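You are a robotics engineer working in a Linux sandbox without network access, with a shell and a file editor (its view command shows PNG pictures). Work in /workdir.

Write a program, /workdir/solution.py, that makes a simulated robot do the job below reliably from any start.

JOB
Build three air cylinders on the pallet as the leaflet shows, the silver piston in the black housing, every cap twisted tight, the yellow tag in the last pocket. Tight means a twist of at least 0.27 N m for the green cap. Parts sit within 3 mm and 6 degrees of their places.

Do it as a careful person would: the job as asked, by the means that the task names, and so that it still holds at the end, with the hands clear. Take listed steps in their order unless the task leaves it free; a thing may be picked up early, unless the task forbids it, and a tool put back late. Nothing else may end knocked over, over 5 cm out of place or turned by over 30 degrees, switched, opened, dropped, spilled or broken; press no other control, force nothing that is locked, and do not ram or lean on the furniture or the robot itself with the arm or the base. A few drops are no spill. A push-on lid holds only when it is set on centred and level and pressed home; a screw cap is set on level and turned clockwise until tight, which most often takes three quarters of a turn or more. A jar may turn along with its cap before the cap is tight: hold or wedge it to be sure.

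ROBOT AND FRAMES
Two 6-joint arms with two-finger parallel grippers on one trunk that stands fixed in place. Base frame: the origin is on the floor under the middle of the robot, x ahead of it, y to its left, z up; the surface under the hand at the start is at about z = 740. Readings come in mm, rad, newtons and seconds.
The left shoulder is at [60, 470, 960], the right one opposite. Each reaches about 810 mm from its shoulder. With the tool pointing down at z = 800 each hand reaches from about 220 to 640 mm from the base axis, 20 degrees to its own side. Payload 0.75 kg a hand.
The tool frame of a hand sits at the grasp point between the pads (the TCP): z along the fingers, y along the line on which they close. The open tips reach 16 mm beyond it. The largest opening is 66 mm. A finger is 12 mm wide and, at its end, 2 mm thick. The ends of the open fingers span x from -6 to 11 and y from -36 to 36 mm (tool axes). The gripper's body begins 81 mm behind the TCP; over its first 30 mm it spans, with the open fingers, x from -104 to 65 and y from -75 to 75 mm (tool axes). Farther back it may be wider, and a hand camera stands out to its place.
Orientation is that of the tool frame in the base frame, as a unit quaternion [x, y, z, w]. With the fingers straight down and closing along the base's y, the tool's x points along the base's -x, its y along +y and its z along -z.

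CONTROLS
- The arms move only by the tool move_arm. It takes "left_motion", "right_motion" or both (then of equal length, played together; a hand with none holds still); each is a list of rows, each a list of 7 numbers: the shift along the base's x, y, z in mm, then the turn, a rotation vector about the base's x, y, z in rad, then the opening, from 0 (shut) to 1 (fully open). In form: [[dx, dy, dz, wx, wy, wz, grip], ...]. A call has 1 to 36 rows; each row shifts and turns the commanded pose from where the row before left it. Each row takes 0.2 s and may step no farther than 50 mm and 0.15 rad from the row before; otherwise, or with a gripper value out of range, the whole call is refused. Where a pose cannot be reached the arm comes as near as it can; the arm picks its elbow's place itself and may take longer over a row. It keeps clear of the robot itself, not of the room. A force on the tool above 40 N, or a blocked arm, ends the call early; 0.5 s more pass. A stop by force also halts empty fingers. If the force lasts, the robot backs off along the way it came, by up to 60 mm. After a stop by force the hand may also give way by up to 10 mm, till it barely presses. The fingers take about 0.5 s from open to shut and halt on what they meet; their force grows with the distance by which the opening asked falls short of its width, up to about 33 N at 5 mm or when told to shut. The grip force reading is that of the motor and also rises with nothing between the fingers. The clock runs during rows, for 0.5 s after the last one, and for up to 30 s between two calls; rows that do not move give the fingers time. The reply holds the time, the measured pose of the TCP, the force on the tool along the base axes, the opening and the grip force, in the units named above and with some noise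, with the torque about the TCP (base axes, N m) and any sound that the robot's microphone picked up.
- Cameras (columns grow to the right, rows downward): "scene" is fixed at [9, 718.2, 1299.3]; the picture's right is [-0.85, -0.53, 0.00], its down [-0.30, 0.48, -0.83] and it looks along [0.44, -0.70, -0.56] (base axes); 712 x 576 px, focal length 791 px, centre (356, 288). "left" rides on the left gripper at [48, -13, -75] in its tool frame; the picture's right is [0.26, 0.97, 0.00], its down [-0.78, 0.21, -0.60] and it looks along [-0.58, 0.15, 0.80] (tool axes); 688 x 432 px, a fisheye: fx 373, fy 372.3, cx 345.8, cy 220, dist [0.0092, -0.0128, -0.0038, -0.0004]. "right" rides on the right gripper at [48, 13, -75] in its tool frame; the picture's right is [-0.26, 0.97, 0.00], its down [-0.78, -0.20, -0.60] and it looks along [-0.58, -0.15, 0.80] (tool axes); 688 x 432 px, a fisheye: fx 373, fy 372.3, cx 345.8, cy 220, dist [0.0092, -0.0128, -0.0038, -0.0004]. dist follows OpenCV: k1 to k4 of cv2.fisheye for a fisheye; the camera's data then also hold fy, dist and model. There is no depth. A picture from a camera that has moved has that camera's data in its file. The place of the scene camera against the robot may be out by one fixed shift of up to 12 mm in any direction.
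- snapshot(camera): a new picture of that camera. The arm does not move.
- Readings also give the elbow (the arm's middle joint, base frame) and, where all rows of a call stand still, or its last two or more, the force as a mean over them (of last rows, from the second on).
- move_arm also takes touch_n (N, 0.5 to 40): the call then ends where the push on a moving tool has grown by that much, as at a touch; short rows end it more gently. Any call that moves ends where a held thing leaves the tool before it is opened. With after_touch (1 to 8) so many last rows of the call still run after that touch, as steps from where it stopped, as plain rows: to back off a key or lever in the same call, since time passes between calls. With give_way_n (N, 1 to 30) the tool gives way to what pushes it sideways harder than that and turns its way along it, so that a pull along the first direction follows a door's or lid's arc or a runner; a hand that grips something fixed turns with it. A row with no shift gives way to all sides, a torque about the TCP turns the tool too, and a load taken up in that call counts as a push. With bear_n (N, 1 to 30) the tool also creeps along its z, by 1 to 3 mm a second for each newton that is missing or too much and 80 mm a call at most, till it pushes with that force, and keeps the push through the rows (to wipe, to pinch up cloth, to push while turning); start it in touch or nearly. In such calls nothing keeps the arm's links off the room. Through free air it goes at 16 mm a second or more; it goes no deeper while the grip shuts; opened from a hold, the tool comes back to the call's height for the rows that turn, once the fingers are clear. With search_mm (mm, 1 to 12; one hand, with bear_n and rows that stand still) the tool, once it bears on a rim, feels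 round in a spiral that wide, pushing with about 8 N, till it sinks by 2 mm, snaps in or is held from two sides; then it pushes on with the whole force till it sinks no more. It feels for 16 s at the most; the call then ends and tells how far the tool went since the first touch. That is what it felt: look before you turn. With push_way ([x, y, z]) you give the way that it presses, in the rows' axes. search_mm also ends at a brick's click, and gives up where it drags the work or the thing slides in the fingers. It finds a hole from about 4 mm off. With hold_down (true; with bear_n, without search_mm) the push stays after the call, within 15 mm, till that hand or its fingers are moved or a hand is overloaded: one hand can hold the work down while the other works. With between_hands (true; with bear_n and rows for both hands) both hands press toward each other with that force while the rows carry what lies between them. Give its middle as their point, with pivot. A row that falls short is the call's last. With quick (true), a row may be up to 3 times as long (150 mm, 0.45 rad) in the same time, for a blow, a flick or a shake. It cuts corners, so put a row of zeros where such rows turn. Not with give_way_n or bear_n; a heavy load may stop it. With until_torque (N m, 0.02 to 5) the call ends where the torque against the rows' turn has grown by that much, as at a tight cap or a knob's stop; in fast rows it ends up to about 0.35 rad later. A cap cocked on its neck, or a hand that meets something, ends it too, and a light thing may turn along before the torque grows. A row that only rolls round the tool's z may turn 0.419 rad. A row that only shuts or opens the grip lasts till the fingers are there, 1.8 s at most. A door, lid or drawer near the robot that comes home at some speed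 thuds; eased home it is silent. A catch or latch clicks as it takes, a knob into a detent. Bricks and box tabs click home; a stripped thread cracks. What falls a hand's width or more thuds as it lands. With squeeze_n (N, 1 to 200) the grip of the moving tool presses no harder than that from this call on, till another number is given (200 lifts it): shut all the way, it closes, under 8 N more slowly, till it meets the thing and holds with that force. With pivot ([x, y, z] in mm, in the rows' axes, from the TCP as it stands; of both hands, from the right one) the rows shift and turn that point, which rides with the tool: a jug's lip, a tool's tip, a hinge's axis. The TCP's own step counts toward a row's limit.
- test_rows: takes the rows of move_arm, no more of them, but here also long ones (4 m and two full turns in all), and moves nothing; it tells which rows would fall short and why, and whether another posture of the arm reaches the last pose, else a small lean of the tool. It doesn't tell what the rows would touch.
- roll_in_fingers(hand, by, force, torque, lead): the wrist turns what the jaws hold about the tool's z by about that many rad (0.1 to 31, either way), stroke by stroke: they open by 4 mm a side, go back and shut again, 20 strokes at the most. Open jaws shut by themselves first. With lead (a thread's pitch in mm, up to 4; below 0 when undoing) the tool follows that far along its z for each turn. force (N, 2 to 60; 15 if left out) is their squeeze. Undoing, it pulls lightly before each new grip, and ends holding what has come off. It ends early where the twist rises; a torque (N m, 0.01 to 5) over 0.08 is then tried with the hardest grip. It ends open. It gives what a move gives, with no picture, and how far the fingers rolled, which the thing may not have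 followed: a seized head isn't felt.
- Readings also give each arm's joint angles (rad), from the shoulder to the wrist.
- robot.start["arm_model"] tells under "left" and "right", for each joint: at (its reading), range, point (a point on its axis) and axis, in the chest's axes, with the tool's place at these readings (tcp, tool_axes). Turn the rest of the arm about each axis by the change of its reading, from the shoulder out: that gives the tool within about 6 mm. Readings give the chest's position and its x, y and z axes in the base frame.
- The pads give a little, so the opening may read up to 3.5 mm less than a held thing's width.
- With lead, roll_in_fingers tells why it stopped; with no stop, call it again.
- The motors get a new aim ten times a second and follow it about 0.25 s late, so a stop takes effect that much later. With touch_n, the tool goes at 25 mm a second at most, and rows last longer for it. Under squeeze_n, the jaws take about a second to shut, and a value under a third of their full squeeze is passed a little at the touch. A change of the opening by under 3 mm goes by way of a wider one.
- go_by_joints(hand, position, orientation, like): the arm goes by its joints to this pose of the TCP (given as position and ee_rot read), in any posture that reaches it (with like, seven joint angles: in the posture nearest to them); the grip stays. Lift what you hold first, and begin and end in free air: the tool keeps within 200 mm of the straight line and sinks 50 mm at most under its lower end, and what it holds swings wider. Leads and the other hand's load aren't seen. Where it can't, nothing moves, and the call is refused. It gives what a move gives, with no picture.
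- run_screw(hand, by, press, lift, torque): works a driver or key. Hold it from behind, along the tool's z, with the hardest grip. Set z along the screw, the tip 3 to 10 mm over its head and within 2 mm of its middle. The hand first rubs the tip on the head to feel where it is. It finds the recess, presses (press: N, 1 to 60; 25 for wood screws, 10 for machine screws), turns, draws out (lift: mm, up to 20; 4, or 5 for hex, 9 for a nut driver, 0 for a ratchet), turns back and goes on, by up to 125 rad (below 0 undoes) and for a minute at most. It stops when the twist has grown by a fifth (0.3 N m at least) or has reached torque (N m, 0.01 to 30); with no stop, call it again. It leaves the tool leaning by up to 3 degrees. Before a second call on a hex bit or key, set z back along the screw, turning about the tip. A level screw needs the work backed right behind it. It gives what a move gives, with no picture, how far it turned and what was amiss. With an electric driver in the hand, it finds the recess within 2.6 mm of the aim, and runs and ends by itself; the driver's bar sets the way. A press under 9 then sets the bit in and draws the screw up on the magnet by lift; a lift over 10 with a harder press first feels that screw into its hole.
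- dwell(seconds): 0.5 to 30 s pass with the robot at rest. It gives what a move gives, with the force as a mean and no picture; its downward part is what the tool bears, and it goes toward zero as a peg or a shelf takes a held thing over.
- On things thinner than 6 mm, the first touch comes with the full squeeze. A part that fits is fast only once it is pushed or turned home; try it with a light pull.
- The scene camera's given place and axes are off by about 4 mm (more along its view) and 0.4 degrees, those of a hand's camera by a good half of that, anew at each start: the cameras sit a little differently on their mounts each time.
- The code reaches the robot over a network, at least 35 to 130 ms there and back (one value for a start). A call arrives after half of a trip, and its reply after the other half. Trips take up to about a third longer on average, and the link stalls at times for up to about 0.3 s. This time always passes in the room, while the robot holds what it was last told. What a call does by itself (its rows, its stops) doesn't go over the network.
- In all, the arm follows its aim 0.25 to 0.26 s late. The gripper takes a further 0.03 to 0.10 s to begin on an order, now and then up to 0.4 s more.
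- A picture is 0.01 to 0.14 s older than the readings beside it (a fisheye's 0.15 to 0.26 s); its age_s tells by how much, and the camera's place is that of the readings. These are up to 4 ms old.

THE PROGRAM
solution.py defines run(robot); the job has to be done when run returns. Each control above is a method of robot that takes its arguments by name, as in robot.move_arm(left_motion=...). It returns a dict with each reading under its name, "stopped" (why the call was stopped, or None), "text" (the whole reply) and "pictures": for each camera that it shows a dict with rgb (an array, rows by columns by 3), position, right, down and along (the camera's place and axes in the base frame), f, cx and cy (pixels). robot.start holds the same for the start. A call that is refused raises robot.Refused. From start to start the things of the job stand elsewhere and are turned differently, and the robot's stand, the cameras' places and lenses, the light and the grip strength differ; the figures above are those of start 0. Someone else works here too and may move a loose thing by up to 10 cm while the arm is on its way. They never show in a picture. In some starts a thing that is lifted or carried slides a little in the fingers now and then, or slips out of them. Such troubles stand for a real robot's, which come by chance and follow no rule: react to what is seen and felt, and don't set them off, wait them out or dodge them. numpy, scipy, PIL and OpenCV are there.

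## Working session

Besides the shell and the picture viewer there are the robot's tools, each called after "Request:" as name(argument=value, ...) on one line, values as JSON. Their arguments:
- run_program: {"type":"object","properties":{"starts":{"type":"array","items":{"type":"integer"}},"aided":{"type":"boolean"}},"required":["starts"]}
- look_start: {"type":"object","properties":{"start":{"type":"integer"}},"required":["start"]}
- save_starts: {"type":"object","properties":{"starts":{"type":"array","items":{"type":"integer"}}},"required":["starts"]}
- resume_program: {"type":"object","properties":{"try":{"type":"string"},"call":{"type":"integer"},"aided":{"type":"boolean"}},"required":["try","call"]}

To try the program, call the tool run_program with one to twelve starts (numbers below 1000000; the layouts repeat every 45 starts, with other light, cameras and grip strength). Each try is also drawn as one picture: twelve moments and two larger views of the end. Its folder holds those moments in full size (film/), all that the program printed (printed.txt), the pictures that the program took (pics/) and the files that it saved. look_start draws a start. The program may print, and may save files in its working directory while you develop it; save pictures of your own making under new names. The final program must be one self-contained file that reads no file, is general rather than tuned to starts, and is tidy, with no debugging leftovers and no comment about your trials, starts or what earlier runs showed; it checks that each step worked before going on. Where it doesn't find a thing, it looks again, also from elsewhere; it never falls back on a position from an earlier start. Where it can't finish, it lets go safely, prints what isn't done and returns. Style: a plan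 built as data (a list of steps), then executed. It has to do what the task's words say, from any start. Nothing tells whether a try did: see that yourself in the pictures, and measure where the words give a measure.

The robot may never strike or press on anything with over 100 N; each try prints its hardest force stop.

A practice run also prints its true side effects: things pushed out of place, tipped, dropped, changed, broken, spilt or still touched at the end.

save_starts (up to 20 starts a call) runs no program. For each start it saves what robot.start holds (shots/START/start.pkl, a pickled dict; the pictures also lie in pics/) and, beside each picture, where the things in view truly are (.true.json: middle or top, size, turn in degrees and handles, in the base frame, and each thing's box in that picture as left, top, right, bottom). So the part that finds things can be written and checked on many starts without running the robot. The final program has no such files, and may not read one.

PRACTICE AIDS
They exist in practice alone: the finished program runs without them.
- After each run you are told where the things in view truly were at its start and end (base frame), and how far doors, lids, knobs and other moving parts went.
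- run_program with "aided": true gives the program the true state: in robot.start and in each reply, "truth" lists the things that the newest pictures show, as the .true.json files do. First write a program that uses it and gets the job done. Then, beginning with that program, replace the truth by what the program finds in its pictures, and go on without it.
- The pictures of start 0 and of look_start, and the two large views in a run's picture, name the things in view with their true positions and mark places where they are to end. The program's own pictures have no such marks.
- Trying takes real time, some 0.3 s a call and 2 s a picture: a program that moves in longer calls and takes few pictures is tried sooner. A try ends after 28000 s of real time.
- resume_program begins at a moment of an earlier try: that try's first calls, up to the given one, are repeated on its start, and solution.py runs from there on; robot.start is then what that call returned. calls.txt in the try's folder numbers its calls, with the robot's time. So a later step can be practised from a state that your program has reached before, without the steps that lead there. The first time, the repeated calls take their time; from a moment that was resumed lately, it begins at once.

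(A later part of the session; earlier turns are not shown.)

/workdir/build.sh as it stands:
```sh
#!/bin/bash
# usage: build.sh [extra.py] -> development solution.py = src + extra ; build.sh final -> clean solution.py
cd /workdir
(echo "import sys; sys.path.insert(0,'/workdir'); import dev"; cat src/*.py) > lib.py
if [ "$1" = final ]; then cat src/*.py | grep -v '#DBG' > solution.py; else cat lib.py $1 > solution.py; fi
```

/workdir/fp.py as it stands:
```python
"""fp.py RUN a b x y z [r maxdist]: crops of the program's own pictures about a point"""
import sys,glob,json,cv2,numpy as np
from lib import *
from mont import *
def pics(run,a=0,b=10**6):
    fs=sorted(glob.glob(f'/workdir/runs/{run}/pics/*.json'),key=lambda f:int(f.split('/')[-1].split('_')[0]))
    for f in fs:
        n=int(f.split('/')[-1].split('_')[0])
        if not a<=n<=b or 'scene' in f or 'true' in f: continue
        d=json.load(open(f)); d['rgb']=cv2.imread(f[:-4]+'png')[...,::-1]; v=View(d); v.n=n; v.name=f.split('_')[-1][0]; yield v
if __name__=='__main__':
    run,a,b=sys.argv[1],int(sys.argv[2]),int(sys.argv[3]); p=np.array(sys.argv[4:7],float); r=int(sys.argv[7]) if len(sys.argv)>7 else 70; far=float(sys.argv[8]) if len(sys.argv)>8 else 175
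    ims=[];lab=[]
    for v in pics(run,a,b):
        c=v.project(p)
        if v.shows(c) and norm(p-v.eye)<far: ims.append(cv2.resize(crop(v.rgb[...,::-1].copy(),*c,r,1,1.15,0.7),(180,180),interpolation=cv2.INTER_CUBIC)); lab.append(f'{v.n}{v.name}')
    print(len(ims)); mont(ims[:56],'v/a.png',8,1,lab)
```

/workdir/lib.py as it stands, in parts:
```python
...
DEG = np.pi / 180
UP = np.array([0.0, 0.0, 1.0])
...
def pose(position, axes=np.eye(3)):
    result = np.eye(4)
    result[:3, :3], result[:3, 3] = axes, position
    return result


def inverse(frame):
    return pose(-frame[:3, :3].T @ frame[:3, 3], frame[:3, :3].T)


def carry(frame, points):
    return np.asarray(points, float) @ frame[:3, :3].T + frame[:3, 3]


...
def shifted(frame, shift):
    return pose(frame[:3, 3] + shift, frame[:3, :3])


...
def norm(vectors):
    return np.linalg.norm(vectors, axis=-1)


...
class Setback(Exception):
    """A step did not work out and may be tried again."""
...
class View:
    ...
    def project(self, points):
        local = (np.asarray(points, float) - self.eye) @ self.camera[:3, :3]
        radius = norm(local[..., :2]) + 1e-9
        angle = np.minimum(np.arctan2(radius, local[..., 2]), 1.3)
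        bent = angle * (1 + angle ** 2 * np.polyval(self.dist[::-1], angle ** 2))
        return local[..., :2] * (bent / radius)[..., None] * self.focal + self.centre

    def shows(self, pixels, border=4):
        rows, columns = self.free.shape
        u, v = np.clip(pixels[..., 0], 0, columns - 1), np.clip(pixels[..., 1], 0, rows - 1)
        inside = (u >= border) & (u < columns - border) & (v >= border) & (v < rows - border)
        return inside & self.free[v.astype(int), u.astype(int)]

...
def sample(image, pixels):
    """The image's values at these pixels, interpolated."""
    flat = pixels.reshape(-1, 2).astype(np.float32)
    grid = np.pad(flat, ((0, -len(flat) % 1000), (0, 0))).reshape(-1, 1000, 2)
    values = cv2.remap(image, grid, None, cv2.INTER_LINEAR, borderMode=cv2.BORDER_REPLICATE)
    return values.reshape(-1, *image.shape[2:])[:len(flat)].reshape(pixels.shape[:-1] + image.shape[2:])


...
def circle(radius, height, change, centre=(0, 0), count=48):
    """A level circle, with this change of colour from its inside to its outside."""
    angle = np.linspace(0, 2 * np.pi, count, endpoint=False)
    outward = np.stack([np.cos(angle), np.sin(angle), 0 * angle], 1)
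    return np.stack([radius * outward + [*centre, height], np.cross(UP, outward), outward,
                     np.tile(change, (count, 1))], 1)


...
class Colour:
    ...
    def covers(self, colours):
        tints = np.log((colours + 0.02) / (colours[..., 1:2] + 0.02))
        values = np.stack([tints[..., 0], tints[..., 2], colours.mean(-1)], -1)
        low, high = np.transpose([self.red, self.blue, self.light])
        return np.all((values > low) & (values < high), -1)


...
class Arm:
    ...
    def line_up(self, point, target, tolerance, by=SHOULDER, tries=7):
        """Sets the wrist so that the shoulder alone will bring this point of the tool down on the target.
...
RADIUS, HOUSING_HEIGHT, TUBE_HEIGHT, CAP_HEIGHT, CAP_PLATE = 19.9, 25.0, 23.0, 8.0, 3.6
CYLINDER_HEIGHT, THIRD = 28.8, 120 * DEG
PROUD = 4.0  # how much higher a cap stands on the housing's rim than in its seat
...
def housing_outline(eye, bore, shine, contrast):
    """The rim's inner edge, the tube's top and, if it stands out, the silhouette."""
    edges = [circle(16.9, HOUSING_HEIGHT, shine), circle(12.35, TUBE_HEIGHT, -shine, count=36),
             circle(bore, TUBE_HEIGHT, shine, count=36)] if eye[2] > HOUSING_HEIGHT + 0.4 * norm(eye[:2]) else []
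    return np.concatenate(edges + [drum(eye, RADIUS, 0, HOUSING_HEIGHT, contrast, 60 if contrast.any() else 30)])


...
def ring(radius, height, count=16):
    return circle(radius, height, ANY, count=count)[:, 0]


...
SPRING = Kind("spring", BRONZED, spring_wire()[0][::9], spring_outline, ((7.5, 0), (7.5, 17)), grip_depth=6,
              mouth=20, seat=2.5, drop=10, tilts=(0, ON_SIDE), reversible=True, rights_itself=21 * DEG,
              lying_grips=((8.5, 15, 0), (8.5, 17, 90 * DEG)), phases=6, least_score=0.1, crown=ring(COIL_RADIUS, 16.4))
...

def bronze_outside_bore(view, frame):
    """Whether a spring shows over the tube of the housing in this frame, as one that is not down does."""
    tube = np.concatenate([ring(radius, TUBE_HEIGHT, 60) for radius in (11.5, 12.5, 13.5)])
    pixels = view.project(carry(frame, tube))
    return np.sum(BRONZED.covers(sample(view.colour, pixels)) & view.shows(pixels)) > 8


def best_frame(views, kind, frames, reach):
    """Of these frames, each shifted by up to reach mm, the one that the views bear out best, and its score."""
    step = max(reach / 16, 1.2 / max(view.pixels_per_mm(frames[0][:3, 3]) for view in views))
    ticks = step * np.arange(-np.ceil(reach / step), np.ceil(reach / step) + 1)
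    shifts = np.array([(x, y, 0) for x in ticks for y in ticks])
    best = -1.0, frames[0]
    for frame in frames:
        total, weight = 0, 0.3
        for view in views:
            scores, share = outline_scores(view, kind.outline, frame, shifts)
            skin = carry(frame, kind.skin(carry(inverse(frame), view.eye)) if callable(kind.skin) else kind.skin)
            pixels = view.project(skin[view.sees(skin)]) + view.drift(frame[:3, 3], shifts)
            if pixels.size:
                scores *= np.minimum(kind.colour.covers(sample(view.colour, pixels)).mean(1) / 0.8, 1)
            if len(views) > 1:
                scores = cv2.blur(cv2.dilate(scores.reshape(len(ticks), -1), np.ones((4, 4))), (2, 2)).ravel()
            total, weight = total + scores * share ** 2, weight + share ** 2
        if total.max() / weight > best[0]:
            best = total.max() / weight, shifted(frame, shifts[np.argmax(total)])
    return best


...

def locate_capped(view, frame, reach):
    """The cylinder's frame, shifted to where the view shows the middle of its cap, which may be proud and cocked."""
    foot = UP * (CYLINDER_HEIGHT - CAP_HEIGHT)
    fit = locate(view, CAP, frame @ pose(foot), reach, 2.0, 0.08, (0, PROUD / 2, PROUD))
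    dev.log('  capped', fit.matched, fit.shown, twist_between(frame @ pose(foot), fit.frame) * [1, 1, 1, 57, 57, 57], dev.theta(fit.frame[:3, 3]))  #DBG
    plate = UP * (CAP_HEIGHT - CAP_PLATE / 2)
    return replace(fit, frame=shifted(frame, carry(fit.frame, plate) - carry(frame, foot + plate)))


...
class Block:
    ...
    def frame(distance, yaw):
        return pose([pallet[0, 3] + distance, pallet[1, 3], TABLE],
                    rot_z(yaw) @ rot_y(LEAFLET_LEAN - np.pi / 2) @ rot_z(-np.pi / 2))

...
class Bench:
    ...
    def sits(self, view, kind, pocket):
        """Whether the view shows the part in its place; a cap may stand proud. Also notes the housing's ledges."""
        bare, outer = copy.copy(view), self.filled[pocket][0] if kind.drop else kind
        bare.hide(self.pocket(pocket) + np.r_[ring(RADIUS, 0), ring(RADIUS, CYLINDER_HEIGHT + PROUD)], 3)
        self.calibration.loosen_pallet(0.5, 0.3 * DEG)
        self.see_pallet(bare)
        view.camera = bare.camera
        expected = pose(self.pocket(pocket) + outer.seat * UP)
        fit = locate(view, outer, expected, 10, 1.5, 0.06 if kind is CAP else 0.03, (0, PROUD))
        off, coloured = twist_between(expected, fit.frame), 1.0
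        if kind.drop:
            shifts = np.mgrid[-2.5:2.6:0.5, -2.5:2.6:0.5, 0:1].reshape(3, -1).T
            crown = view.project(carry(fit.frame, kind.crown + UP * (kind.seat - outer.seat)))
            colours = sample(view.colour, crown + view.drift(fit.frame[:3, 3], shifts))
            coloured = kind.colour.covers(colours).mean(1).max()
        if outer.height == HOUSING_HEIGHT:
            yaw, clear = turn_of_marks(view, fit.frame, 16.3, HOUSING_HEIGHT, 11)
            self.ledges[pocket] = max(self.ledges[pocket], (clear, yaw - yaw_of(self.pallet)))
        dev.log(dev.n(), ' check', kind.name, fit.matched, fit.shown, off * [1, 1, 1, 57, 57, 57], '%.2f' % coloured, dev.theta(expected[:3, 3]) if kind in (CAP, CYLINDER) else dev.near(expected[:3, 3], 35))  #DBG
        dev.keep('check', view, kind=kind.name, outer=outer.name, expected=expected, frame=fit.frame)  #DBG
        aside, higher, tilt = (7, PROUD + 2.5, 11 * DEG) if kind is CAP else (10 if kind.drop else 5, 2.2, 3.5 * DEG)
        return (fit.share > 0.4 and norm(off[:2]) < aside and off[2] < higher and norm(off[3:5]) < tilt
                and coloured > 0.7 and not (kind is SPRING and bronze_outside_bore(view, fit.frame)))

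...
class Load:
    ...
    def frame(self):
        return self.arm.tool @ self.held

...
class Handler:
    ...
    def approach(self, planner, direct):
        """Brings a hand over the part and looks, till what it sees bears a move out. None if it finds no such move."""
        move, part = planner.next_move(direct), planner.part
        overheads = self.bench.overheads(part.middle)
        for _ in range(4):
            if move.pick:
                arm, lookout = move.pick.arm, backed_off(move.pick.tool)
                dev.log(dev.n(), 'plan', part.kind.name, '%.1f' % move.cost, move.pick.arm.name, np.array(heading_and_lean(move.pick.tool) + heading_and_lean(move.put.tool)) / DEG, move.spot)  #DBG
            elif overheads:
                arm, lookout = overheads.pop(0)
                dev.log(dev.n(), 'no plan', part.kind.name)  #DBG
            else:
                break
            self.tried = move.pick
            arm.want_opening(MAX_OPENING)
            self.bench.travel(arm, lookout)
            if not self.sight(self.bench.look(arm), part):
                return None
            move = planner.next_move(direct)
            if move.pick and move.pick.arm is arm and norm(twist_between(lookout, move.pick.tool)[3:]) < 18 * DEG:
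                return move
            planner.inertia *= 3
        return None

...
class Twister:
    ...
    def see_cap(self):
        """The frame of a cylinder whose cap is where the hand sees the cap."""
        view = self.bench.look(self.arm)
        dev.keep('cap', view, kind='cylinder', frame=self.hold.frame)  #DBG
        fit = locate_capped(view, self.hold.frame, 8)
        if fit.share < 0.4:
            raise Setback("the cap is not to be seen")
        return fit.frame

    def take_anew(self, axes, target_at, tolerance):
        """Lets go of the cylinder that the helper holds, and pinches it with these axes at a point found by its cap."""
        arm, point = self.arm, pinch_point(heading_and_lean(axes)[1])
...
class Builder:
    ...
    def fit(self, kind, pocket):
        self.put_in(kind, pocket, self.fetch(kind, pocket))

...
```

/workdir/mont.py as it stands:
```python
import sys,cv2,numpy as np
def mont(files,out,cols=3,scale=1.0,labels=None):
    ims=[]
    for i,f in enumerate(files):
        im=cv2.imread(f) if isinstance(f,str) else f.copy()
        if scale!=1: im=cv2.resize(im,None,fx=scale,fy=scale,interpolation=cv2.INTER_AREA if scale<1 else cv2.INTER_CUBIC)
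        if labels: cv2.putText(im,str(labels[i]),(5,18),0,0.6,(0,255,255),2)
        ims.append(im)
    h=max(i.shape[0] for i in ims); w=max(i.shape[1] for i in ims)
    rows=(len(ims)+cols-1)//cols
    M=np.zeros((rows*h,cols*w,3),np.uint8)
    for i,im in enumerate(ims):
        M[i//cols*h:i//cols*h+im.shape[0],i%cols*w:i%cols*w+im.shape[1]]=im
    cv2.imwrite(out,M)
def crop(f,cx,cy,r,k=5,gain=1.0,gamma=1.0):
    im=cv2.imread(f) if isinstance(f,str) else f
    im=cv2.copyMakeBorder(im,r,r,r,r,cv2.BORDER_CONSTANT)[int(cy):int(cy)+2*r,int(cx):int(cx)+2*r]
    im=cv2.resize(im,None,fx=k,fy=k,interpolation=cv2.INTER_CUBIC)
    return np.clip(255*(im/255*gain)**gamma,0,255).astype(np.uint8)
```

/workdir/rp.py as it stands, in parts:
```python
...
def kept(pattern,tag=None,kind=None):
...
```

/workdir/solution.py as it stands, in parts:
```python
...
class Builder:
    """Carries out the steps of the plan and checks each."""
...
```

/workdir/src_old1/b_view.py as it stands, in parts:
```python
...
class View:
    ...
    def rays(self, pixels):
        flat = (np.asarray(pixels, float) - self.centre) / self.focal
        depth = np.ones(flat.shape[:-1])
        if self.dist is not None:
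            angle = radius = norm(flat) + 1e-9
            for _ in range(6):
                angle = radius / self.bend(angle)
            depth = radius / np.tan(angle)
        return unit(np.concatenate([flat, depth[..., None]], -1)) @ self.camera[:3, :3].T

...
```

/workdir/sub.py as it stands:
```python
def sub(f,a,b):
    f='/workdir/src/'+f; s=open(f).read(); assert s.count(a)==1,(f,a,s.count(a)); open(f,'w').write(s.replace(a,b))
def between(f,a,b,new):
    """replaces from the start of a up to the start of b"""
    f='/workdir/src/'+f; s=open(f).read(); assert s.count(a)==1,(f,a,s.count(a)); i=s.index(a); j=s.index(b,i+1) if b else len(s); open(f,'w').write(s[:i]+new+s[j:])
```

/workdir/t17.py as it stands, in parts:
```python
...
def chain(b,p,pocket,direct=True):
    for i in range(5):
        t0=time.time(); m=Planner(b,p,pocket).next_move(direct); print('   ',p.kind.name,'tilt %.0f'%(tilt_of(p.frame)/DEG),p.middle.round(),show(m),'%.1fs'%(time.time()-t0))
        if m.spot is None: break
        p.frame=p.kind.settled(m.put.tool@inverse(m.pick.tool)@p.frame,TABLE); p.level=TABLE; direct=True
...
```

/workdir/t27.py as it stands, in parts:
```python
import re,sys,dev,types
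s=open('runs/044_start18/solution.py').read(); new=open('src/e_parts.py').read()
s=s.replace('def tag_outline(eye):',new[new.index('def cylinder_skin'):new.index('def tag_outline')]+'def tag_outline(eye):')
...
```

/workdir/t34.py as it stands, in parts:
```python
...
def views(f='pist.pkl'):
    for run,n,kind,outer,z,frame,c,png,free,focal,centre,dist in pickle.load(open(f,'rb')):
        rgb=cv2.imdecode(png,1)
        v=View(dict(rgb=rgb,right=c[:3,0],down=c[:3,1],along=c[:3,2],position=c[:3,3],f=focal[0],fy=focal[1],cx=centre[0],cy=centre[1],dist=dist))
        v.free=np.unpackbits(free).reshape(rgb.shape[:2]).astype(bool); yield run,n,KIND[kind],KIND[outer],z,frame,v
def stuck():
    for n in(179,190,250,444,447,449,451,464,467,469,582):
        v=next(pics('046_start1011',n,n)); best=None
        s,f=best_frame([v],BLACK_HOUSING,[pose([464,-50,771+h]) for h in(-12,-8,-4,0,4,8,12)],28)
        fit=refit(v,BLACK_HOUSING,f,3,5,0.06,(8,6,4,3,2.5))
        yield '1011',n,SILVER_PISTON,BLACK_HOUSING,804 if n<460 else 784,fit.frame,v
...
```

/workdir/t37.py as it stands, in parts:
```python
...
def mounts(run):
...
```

View /workdir/v/a.png

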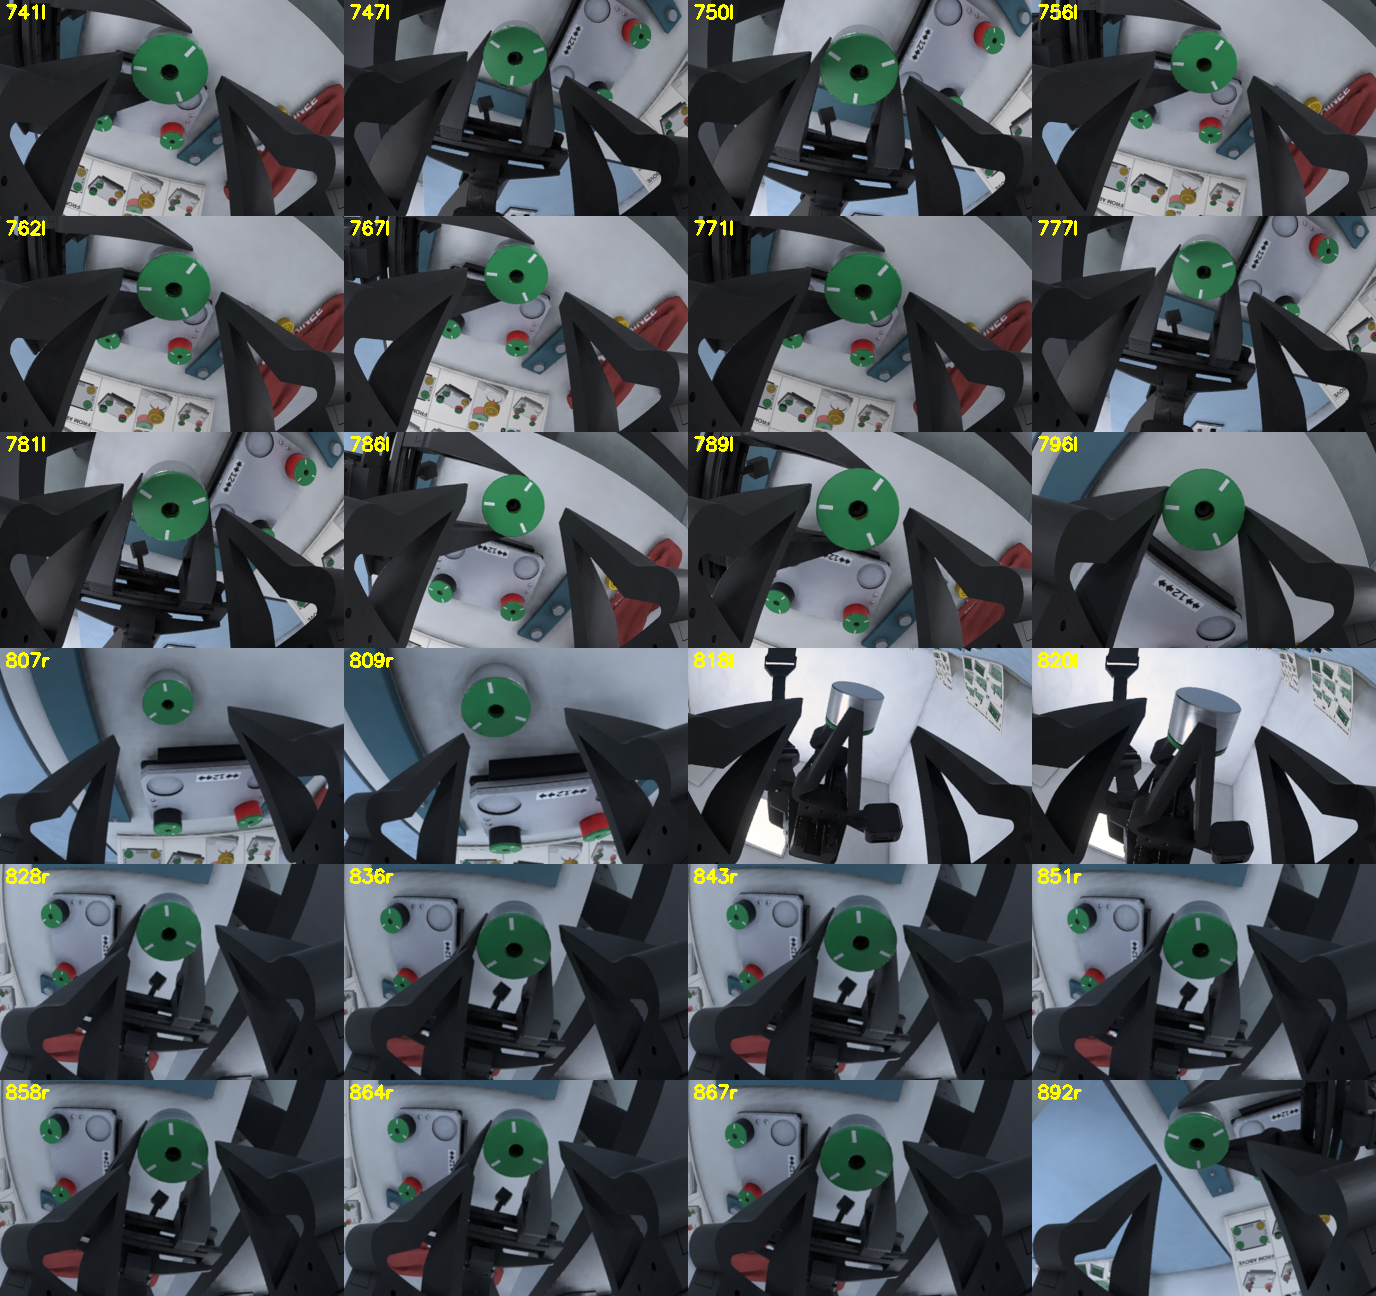

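```bash
cd /workdir && cat > t38.py <<'EOF'
import glob,re,numpy as np,sys
np.set_printoptions(precision=1,suppress=True,linewidth=200)
vec=lambda l,k=0: np.array(re.findall(r'\[([^\]]*)\]',l)[k].split(),float)
Z=[]
for f in sorted(glob.glob('runs/04[0-5]_*/log.txt')):
    L=open(f).read().split('\n')
    for i,l in enumerate(L):
        if 'side error' in l and 'capped' in L[i+1] and ' side ' in L[i-2]:
            Z.append((vec(L[i-1])[2]+vec(L[i-2])[2],float(l.split()[-1]),vec(L[i+1])[2],int(L[i+1].split()[1])/max(1,int(L[i+1].split()[2]))))
Z=np.array(Z); print(len(Z)); print('side dz',np.sort(Z[:,0])[[0,1,2,3,4,5,10,20,len(Z)//2,-20,-10,-3,-2,-1]]); print('cap-proud',np.sort(Z[:,2]-Z[:,1])[[0,1,2,3,4,5,10,20,len(Z)//2,-20,-10,-3,-2,-1]]); print(Z[np.argsort(Z[:,0])[:8]])
for f in sorted(glob.glob('runs/045_*/log.txt')):
    L=open(f).read().split('\n'); cur=[]; out=[]
    for i,l in enumerate(L):
        if 'regrip error' in l: cur.append(vec(l)[2])
        if ' shut ' in l:
            if cur and ('rubbed' in L[i+1] or 'TWIST' in L[i+1]): out.append(np.array(cur))
            cur=[]
    print(f[9:17],*out)
EOF
python t38.py
```

```text
Traceback (most recent call last):
  File "/workdir/t38.py", line 9, in <module>
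    Z.append((vec(L[i-1])[2]+vec(L[i-2])[2],float(l.split()[-1]),vec(L[i+1])[2],int(L[i+1].split()[1])/max(1,int(L[i+1].split()[2]))))
                                                                                ~~~^^^^^^^^^^^^^^^^^^^
ValueError: invalid literal for int() with base 10: '0.75'
```

```bash
cd /workdir && sed -i "s/,int(L\[i+1\].split()\[1\])\/max(1,int(L\[i+1\].split()\[2\]))//" t38.py && python t38.py
```

```text
136
side dz [-1.9 -1.8 -1.3 -0.7 -0.4 -0.1  0.8  1.6  3.6  5.   5.6  6.5  7.4  7.5]
cap-proud [-4.2 -4.  -3.1 -2.9 -2.8 -2.8 -2.4 -2.   0.1  0.8  1.1  1.3  1.4  2.1]
[[-1.9  3.  -0.1]
 [-1.8  3.2  2.6]
 [-1.3  0.3  0.4]
 [-0.7  0.  -4.2]
 [-0.4  0.1 -2.7]
 [-0.1  3.   2. ]
 [-0.1  0.  -0.1]
 [ 0.4  0.1  0.5]]
start0/l [-0.2] [2.5 0.1] [-0.5] [-1.9 -0.8 -2.6 -1.7]
start1/l [0.4] [-1.8 -0.3] [-0.1] [-0.7 -0.6  1.   0.5] [ 1.6 -0.8  0.4] [-0.6] [0.4]
start11/ [0.3] [-0.2] [0.5] [0.5 0.3]
start12/ [ 1.3 -0.9  0.6] [0.1] [0.3] [ 0.7 -1.8 -0.8 -0.3]
start13/ [-0.2] [ 1.1 -0.2] [ 0.6 -0.3] [ 1.  -0.2] [ 0.6 -0.4] [ 0.3 -0.2]
start18/ [-0.1] [-0.1] [0.6]
start34/ [-0.3] [-0.5] [-0.1]
start4/l [-0.6] [0.2] [-0.1]
start5/l [-1.3 -0.4] [0.2] [0.2]
start6/l [-0.8  0.1] [1.  0.2 0. ] [-0.1] [-0.2] [-2.2  0.8 -0.6 -2.2] [-0.9 -0.1]
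start7/l [-1.  -1.7 -0.3] [0.2] [ 1.  -1.4 -0.4] [0.2]
start9/l [-0.7 -1.  -0.1] [-0.1] [ 1.9 -0.8 -0.2] [-0.1]
```

```bash
cd /workdir && for s in 1005 1015; do ls runs/046_start$s/pics | grep png | sort -n | awk -F_ '$1>=80 && $1<400' | sed 's/ight.png//;s/eft.png//' | tr '\n' ' '; echo; done; python - <<'EOF'
from fp import *
V=[v for v in pics('046_start1005',95,135)][:12]
mont([v.rgb[...,::-1] for v in V],'v/a.png',3,0.7,[f'{v.n}{v.name}' for v in V])
V=[v for v in pics('046_start1015',280,390)][:20]
mont([v.rgb[...,::-1] for v in V],'v/b.png',4,0.55,[f'{v.n}{v.name}' for v in V])
EOF
```

```text
081_l 095_l 098_l 100_l 108_l 119_l 123_r 125_r 143_r 146_r 153_r 165_l 168_r 170_r 172_r 175_r 177_r 180_l 182_l 184_l 187_l 189_l 191_l 194_l 201_l 214_l 218_r 220_r 227_r 241_r 244_r 246_r 255_r 266_r 269_l 272_l 279_l 291_l 293_l 296_r 298_r 305_r 317_r 320_l 322_l 324_l 338_l 347_l 351_r 354_l 356_l 370_l 382_l 384_l 386_l 397_r 399_r 
088_l 102_l 105_l 107_l 115_l 129_l 131_l 134_l 148_l 165_l 167_l 170_l 177_l 186_l 190_r 192_r 200_r 211_l 213_l 221_l 230_l 232_l 239_l 254_l 256_l 258_l 267_l 281_l 284_r 288_l 290_l 302_l 317_l 319_l 323_r 325_r 341_r 343_r 352_r 363_l 365_l 371_l 388_l 390_l 392_l 394_l 396_l 
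```

```bash
cd /workdir && python - <<'EOF'
from fp import *
V=[v for v in pics('046_start1005',123,168)]+[v for v in pics('046_start1005',191,201)]+[v for v in pics('046_start1015',323,352)]+[v for v in pics('046_start1005',647,647)]
mont([v.rgb[...,::-1] for v in V],'v/a.png',4,0.58,[f'{v.n}{v.name}' for v in V])
EOF
```

```text
(no output)
```

View /workdir/v/a.png

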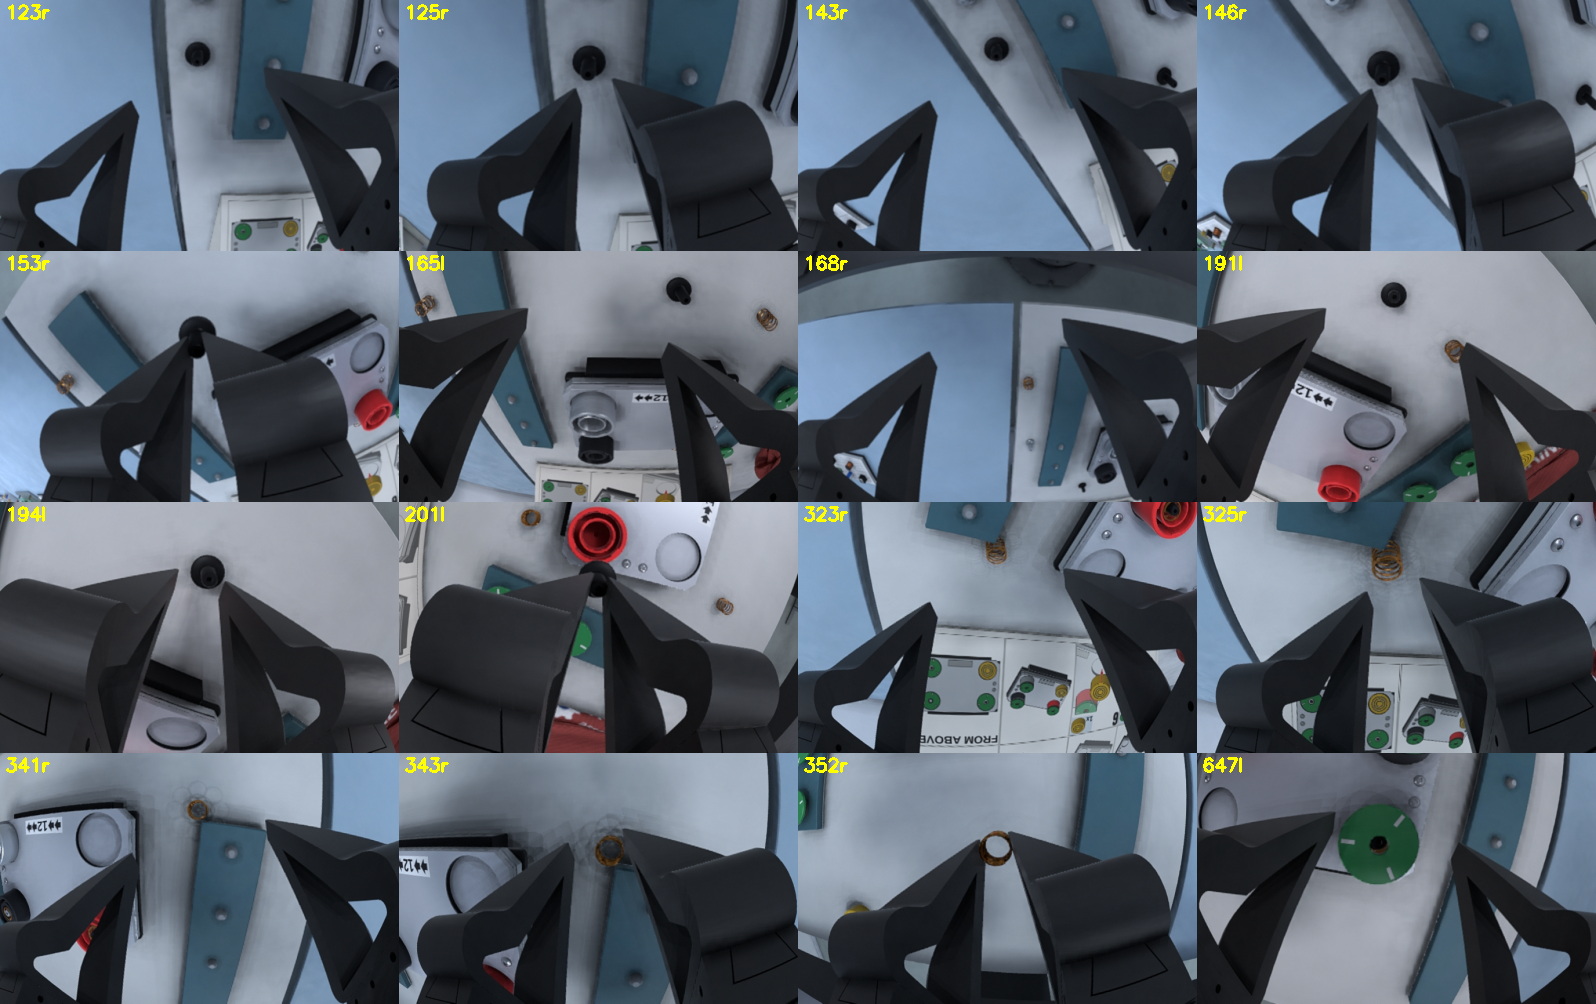

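```bash
cd /workdir && cp lib.py lib_old.py && cat > e.py <<'EOF'
from sub import *
between('e_parts.py','def bronze_outside_bore','def best_frame','''def covers_tube(view, kind, frame):
    """Whether the piston or spring shows over the tube of the housing in this frame, as one that is not down does."""
    radii = (11.5, 12.5, 13.5) if kind is SPRING else [(kind.radius + 1 + TUBE_RADIUS) / 2]
    pixels = view.project(carry(frame, np.concatenate([ring(radius, TUBE_HEIGHT, 60) for radius in radii])))
    colours = sample(view.colour, pixels)
    stands_out = norm(np.log((colours + 0.02) / (np.median(colours, 0) + 0.02))) > 0.8
    return np.mean(kind.colour.covers(colours) & view.shows(pixels) & (stands_out | (kind is SPRING))) > 0.045


''')
sub('e_parts.py','''circle(12.35, TUBE_HEIGHT, -shine''','''circle(TUBE_RADIUS, TUBE_HEIGHT, -shine''')
sub('e_parts.py','''CYLINDER_HEIGHT, THIRD = 28.8, 120 * DEG''','''TUBE_RADIUS, CYLINDER_HEIGHT, THIRD = 12.35, 28.8, 120 * DEG''')
sub('h_bench.py','''not (kind is SPRING and bronze_outside_bore(view, fit.frame)))''','''not (kind.drop and covers_tube(view, kind, fit.frame)))''')
sub('e_parts.py','''def locate_capped(view, frame, reach):''','''def locate_capped(view, frame, reach, lowest=0):''')
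sub('e_parts.py','''reach, 2.0, 0.08, (0, PROUD / 2, PROUD))''','''reach, 2.0, 0.08, np.arange(lowest, PROUD + 1, 2))''')
sub('k_twist.py','''        """The frame of a cylinder whose cap is where the hand sees the cap."""''','''        """The frame of a cylinder whose cap is where the hand sees the cap. Notes it if the cylinder has slid down."""''')
sub('k_twist.py','''locate_capped(view, self.hold.frame, 8)''','''locate_capped(view, self.hold.frame, 8, lowest=-14)''')
sub('k_twist.py','''            raise Setback("the cap is not to be seen")
''','''            raise Setback("the cap is not to be seen")
        if fit.frame[2, 3] < self.hold.frame[2, 3] - 3:
            dev.log(dev.n(), ' SUNK', fit.frame[2, 3] - self.hold.frame[2, 3])  #DBG
            self.hold.held = inverse(self.helper.tool) @ shifted(fit.frame, -self.proud / 2 * UP)
''')
sub('k_twist.py','''        for _ in range(4):
            arm.line_up(point, target_at(cap)''','''        for _ in range(6):
            arm.line_up(point, target_at(cap)''')
EOF
python e.py && ./build.sh && cat > t39.py <<'EOF'
from t34 import *
import collections, lib_old
dev.log=lambda *a:None; dev.theta=lambda p:''
print(collections.Counter((outer.name,z>790,bool(covers_tube(v,kind,frame))) for run,n,kind,outer,z,frame,v in itertools.chain(stuck(),views())))
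D=[];same=0;cnt=0
for v in kept('04[345]*',('cap','check')):
    if v.tag=='cap':
        a=locate_capped(v,v.k['frame'],8); b=locate_capped(v,v.k['frame'],8,-14); D.append((norm(a.frame[:3,3]-b.frame[:3,3]),a.share,b.share,b.frame[2,3]-v.k['frame'][2,3]))
    elif v.k['kind']=='spring': cnt+=1; same+=covers_tube(v,SPRING,v.k['frame'])==lib_old.bronze_outside_bore(v,v.k['frame'])
D=np.array(D); print(len(D),same,cnt); print(D[np.argsort(-D[:,0])[:14]])
from t37 import mounts
M=mounts('046_start1005')
for v in pics('046_start1005',669,760):
    nominal,mount,arm=M[v.name]; v.camera=v.camera@inverse(nominal)@mount; f=pose([341,46,903])
    a=locate_capped(v,f,8); b=locate_capped(v,f,8,-14); print(v.n,'%.2f %.1f | %.2f %.1f'%(a.share,a.frame[2,3]+28.8,b.share,b.frame[2,3]+28.8))
EOF
python t39.py
```

```text
Counter({('black housing', False, False): 67, ('red housing', False, False): 67, ('silver housing', False, False): 62, ('black housing', True, True): 7})
328 140 140
[[ 19.41   0.03   0.47 -16.67]
 [ 12.74   0.08   0.14 -12.11]
 [ 12.35   0.13   0.14 -12.52]
 [ 12.25   0.14   0.16 -12.63]
 [ 10.32   0.11   0.11  -8.67]
 [  8.71   0.14   0.13  -9.36]
 [  8.18   0.12   0.12  -8.68]
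 [  6.71   0.12   0.11  -6.8 ]
 [  4.5    0.12   0.12  -3.25]
 [  1.62   0.93   0.63  -0.19]
 [  1.33   0.73   0.86  -4.99]
 [  1.2    0.71   0.79  -4.62]
 [  0.8    0.99   0.88  -0.29]
 [  0.71   0.95   0.96  -4.64]]
left 1.0 [ 5.17 -2.8  -3.25]
right 1.0 [-1.8  -1.06  0.42]
669 0.51 925.2 | 1.00 922.6
673 0.54 924.9 | 0.99 923.0
679 0.95 923.9 | 0.97 923.4
686 0.50 925.6 | 0.95 923.4
692 0.37 927.4 | 0.93 923.3
699 0.39 926.5 | 0.91 923.1
705 0.39 927.4 | 0.95 923.2
711 0.66 925.6 | 0.97 923.8
714 0.41 926.2 | 0.93 923.2
719 1.00 924.7 | 0.99 924.3
723 0.46 925.7 | 0.96 923.6
730 0.36 931.2 | 0.99 924.1
733 0.34 930.6 | 0.97 924.0
738 0.99 924.4 | 0.99 923.8
741 0.37 926.4 | 0.93 923.3
747 0.54 930.2 | 1.00 924.1
750 0.36 930.8 | 1.00 923.6
756 0.43 926.5 | 0.97 923.5
```

```bash
cd /workdir && cat > e.py <<'EOF'
from sub import *
sub('e_parts.py','''def locate_capped(view, frame, reach, lowest=0):''','''def locate_capped(view, frame, reach):''')
sub('e_parts.py','''reach, 2.0, 0.08, np.arange(lowest, PROUD + 1, 2))''','''reach, 2.0, 0.08, (0, PROUD / 2, PROUD))''')
sub('k_twist.py','''        fit = locate_capped(view, self.hold.frame, 8, lowest=-14)
        if fit.share < 0.4:
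''','''        fits = [locate_capped(view, shifted(self.hold.frame, -slide * UP), 8) for slide in (0, 6, 12)]
        fit = max(fits, key=lambda fit: fit.share + 0.05 * (fit is fits[0]))
        if fit.share < 0.5:
''')
EOF
python e.py && ./build.sh && cat > t39.py <<'EOF'
from t34 import *
dev.log=lambda *a:None; dev.theta=lambda p:''
def new(v,f):
    fits=[locate_capped(v,shifted(f,-s*UP),8) for s in(0,6,12)]; return fits[0],max(fits,key=lambda fit:fit.share+0.05*(fit is fits[0]))
D=[]
for v in kept('04[2345]*',('cap',)):
    a,b=new(v,v.k['frame']); D.append((norm(a.frame[:3,3]-b.frame[:3,3]),a.share,b.share,b.frame[2,3]-v.k['frame'][2,3]))
D=np.array(D); print(len(D)); print(D[np.argsort(-D[:,0])[:16]]); print(np.sort(D[:,2])[:30])
from t37 import mounts
M=mounts('046_start1005')
for v in pics('046_start1005',669,760):
    nominal,mount,arm=M[v.name]; v.camera=v.camera@inverse(nominal)@mount; f=pose([341,46,903])
    a,b=new(v,f); print(v.n,'%.2f %.1f | %.2f %.1f'%(a.share,a.frame[2,3]+28.8,b.share,b.frame[2,3]+28.8),end=';  ')
EOF
python t39.py; cat exp42.py | head -40
```

```text
328
[[ 16.42   0.03   0.29 -12.89]
 [  7.19   0.08   0.14  -7.05]
 [  1.33   0.73   0.86  -4.99]
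 [  1.2    0.71   0.79  -4.62]
 [  0.78   0.88   0.93   2.53]
 [  0.21   0.82   0.88   0.33]
 [  0.     0.99   0.99  -0.32]
 [  0.     1.     1.    -0.31]
 [  0.     0.95   0.95  -0.36]
 [  0.     0.82   0.82  -0.52]
 [  0.     0.97   0.97   3.98]
 [  0.     0.93   0.93   3.62]
 [  0.     1.     1.     1.13]
 [  0.     0.95   0.95   0.81]
 [  0.     0.92   0.92   1.3 ]
 [  0.     0.9    0.9    0.33]]
[0.11 0.12 0.12 0.12 0.13 0.14 0.14 0.14 0.29 0.74 0.76 0.79 0.79 0.79 0.82 0.82 0.82 0.83 0.83 0.83 0.84 0.84 0.84 0.84 0.85 0.85 0.86 0.86 0.86 0.86]
left 1.0 [ 5.17 -2.8  -3.25]
right 1.0 [-1.8  -1.06  0.42]
669 0.51 925.2 | 1.00 922.9;  673 0.54 924.9 | 0.99 923.2;  679 0.95 923.9 | 1.00 923.9;  686 0.50 925.6 | 0.95 923.5;  692 0.37 927.4 | 0.93 923.6;  699 0.39 926.5 | 0.91 923.2;  705 0.39 927.4 | 0.95 923.2;  711 0.66 925.6 | 0.97 923.8;  714 0.41 926.2 | 0.96 923.5;  719 1.00 924.7 | 1.00 924.7;  723 0.46 925.7 | 0.96 923.6;  730 0.36 931.2 | 0.99 924.2;  733 0.34 930.6 | 0.97 924.0;  738 0.99 924.4 | 0.99 924.4;  741 0.37 926.4 | 0.99 923.5;  747 0.54 930.2 | 1.00 924.1;  750 0.36 930.8 | 1.00 923.8;  756 0.43 926.5 | 0.99 923.8;  
def _flip(self, part, pocket="back left"):
    global LYING_LEANS
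    b, h = self.bench, self.handler
    dev.log('===== to table')
    pl = Planner(b, part, pocket)
    pl.spots = sorted(((s, t, norm(s[:2] - [270, 0]) / 10) for s, t, o in pl.spots), key=lambda r: r[2])
    move = self.take(CAP, pl, direct=False); h.set_down(move.put, move.spot)
    arm, tool = b.overheads(part.middle)[0]; b.travel(arm, tool); h.sight(b.look(arm), part)
    dev.log('===== flip')
    real = part.frame
    part.frame = part.frame @ pose(UP * (2 * CAP_HEIGHT - CAP_PLATE), rot_y(np.pi)); part.level = TABLE + 4.4
    resting = Kind.resting
    Kind.resting = lambda s, axes, place, level: resting(s, axes, place, level + 10 * (60 * DEG < tilt_of(axes) < 120 * DEG))
    try:
        pl = Planner(b, part, pocket)
        picks = possible(pl.lying_grasps(part.frame, part.level, [-40 * DEG], CAP.lying_grips))[:4]
        move = cheapest(replace(m, extra=0) for p in picks for m, _ in pl.set_downs(p, 66 * DEG, 0, None))
        if move.cost > 60: dev.log('no flip plan'); part.frame, part.level = real, TABLE; return
        dev.log('flip plan', move.cost, move.pick.lean / DEG, move.put.lean / DEG)
        b.travel(move.pick.arm, backed_off(move.pick.tool))
        if not h.pick(part, move.pick): dev.log('flip pick failed'); return
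        h.set_down(move.put, move.spot)
    finally:
        Kind.resting = resting
    dev.peek(move.put.arm); dev.log('FLIPPED', dev.near(part.middle, 80))

_fit, _flipped = Builder.fit, set()
def fit(self, kind, pocket):
    if kind is CAP and pocket not in _flipped:
        _flipped.add(pocket)
        part = min((p for p in self.bench.loose if p.kind is CAP), key=lambda p: norm(p.middle[:2] - [350, 0]))
        _flip(self, part)
        self.bench.look_again([CAP])
        part = min((p for p in self.bench.loose if p.kind is CAP), key=lambda p: norm(p.middle - part.middle))
        others = [p for p in self.bench.loose if p.kind is CAP and p is not part]
        self.choose = lambda k, pk: Planner(self.bench, min((p for p in self.bench.loose if p.kind is CAP), key=lambda p: p.level), pk) if k is CAP else Builder.choose(self, k, pk)
        dev.log('===== right it')
    _fit(self, kind, pocket)
Builder.fit = fit
```

```bash
cd /workdir && echo '["r47",[{"offset":[2.0,3.0,4.0]}]]' > variants.json && cat > exp47.py <<'EOF'

_init = Builder.__init__
def _short(self, robot):
    _init(self, robot); self.left = self.left[:6]
Builder.__init__ = _short
EOF
./build.sh exp47.py && tail -8 solution.py && ls replay.txt 2>&1
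```

```text
    for step in builder.left:
        print("not done:", step)
    dev.log('GAVE UP' if builder.left else 'done', dev.clock())  #DBG

_init = Builder.__init__
def _short(self, robot):
    _init(self, robot); self.left = self.left[:6]
Builder.__init__ = _short
ls: cannot access 'replay.txt': No such file or directory
```

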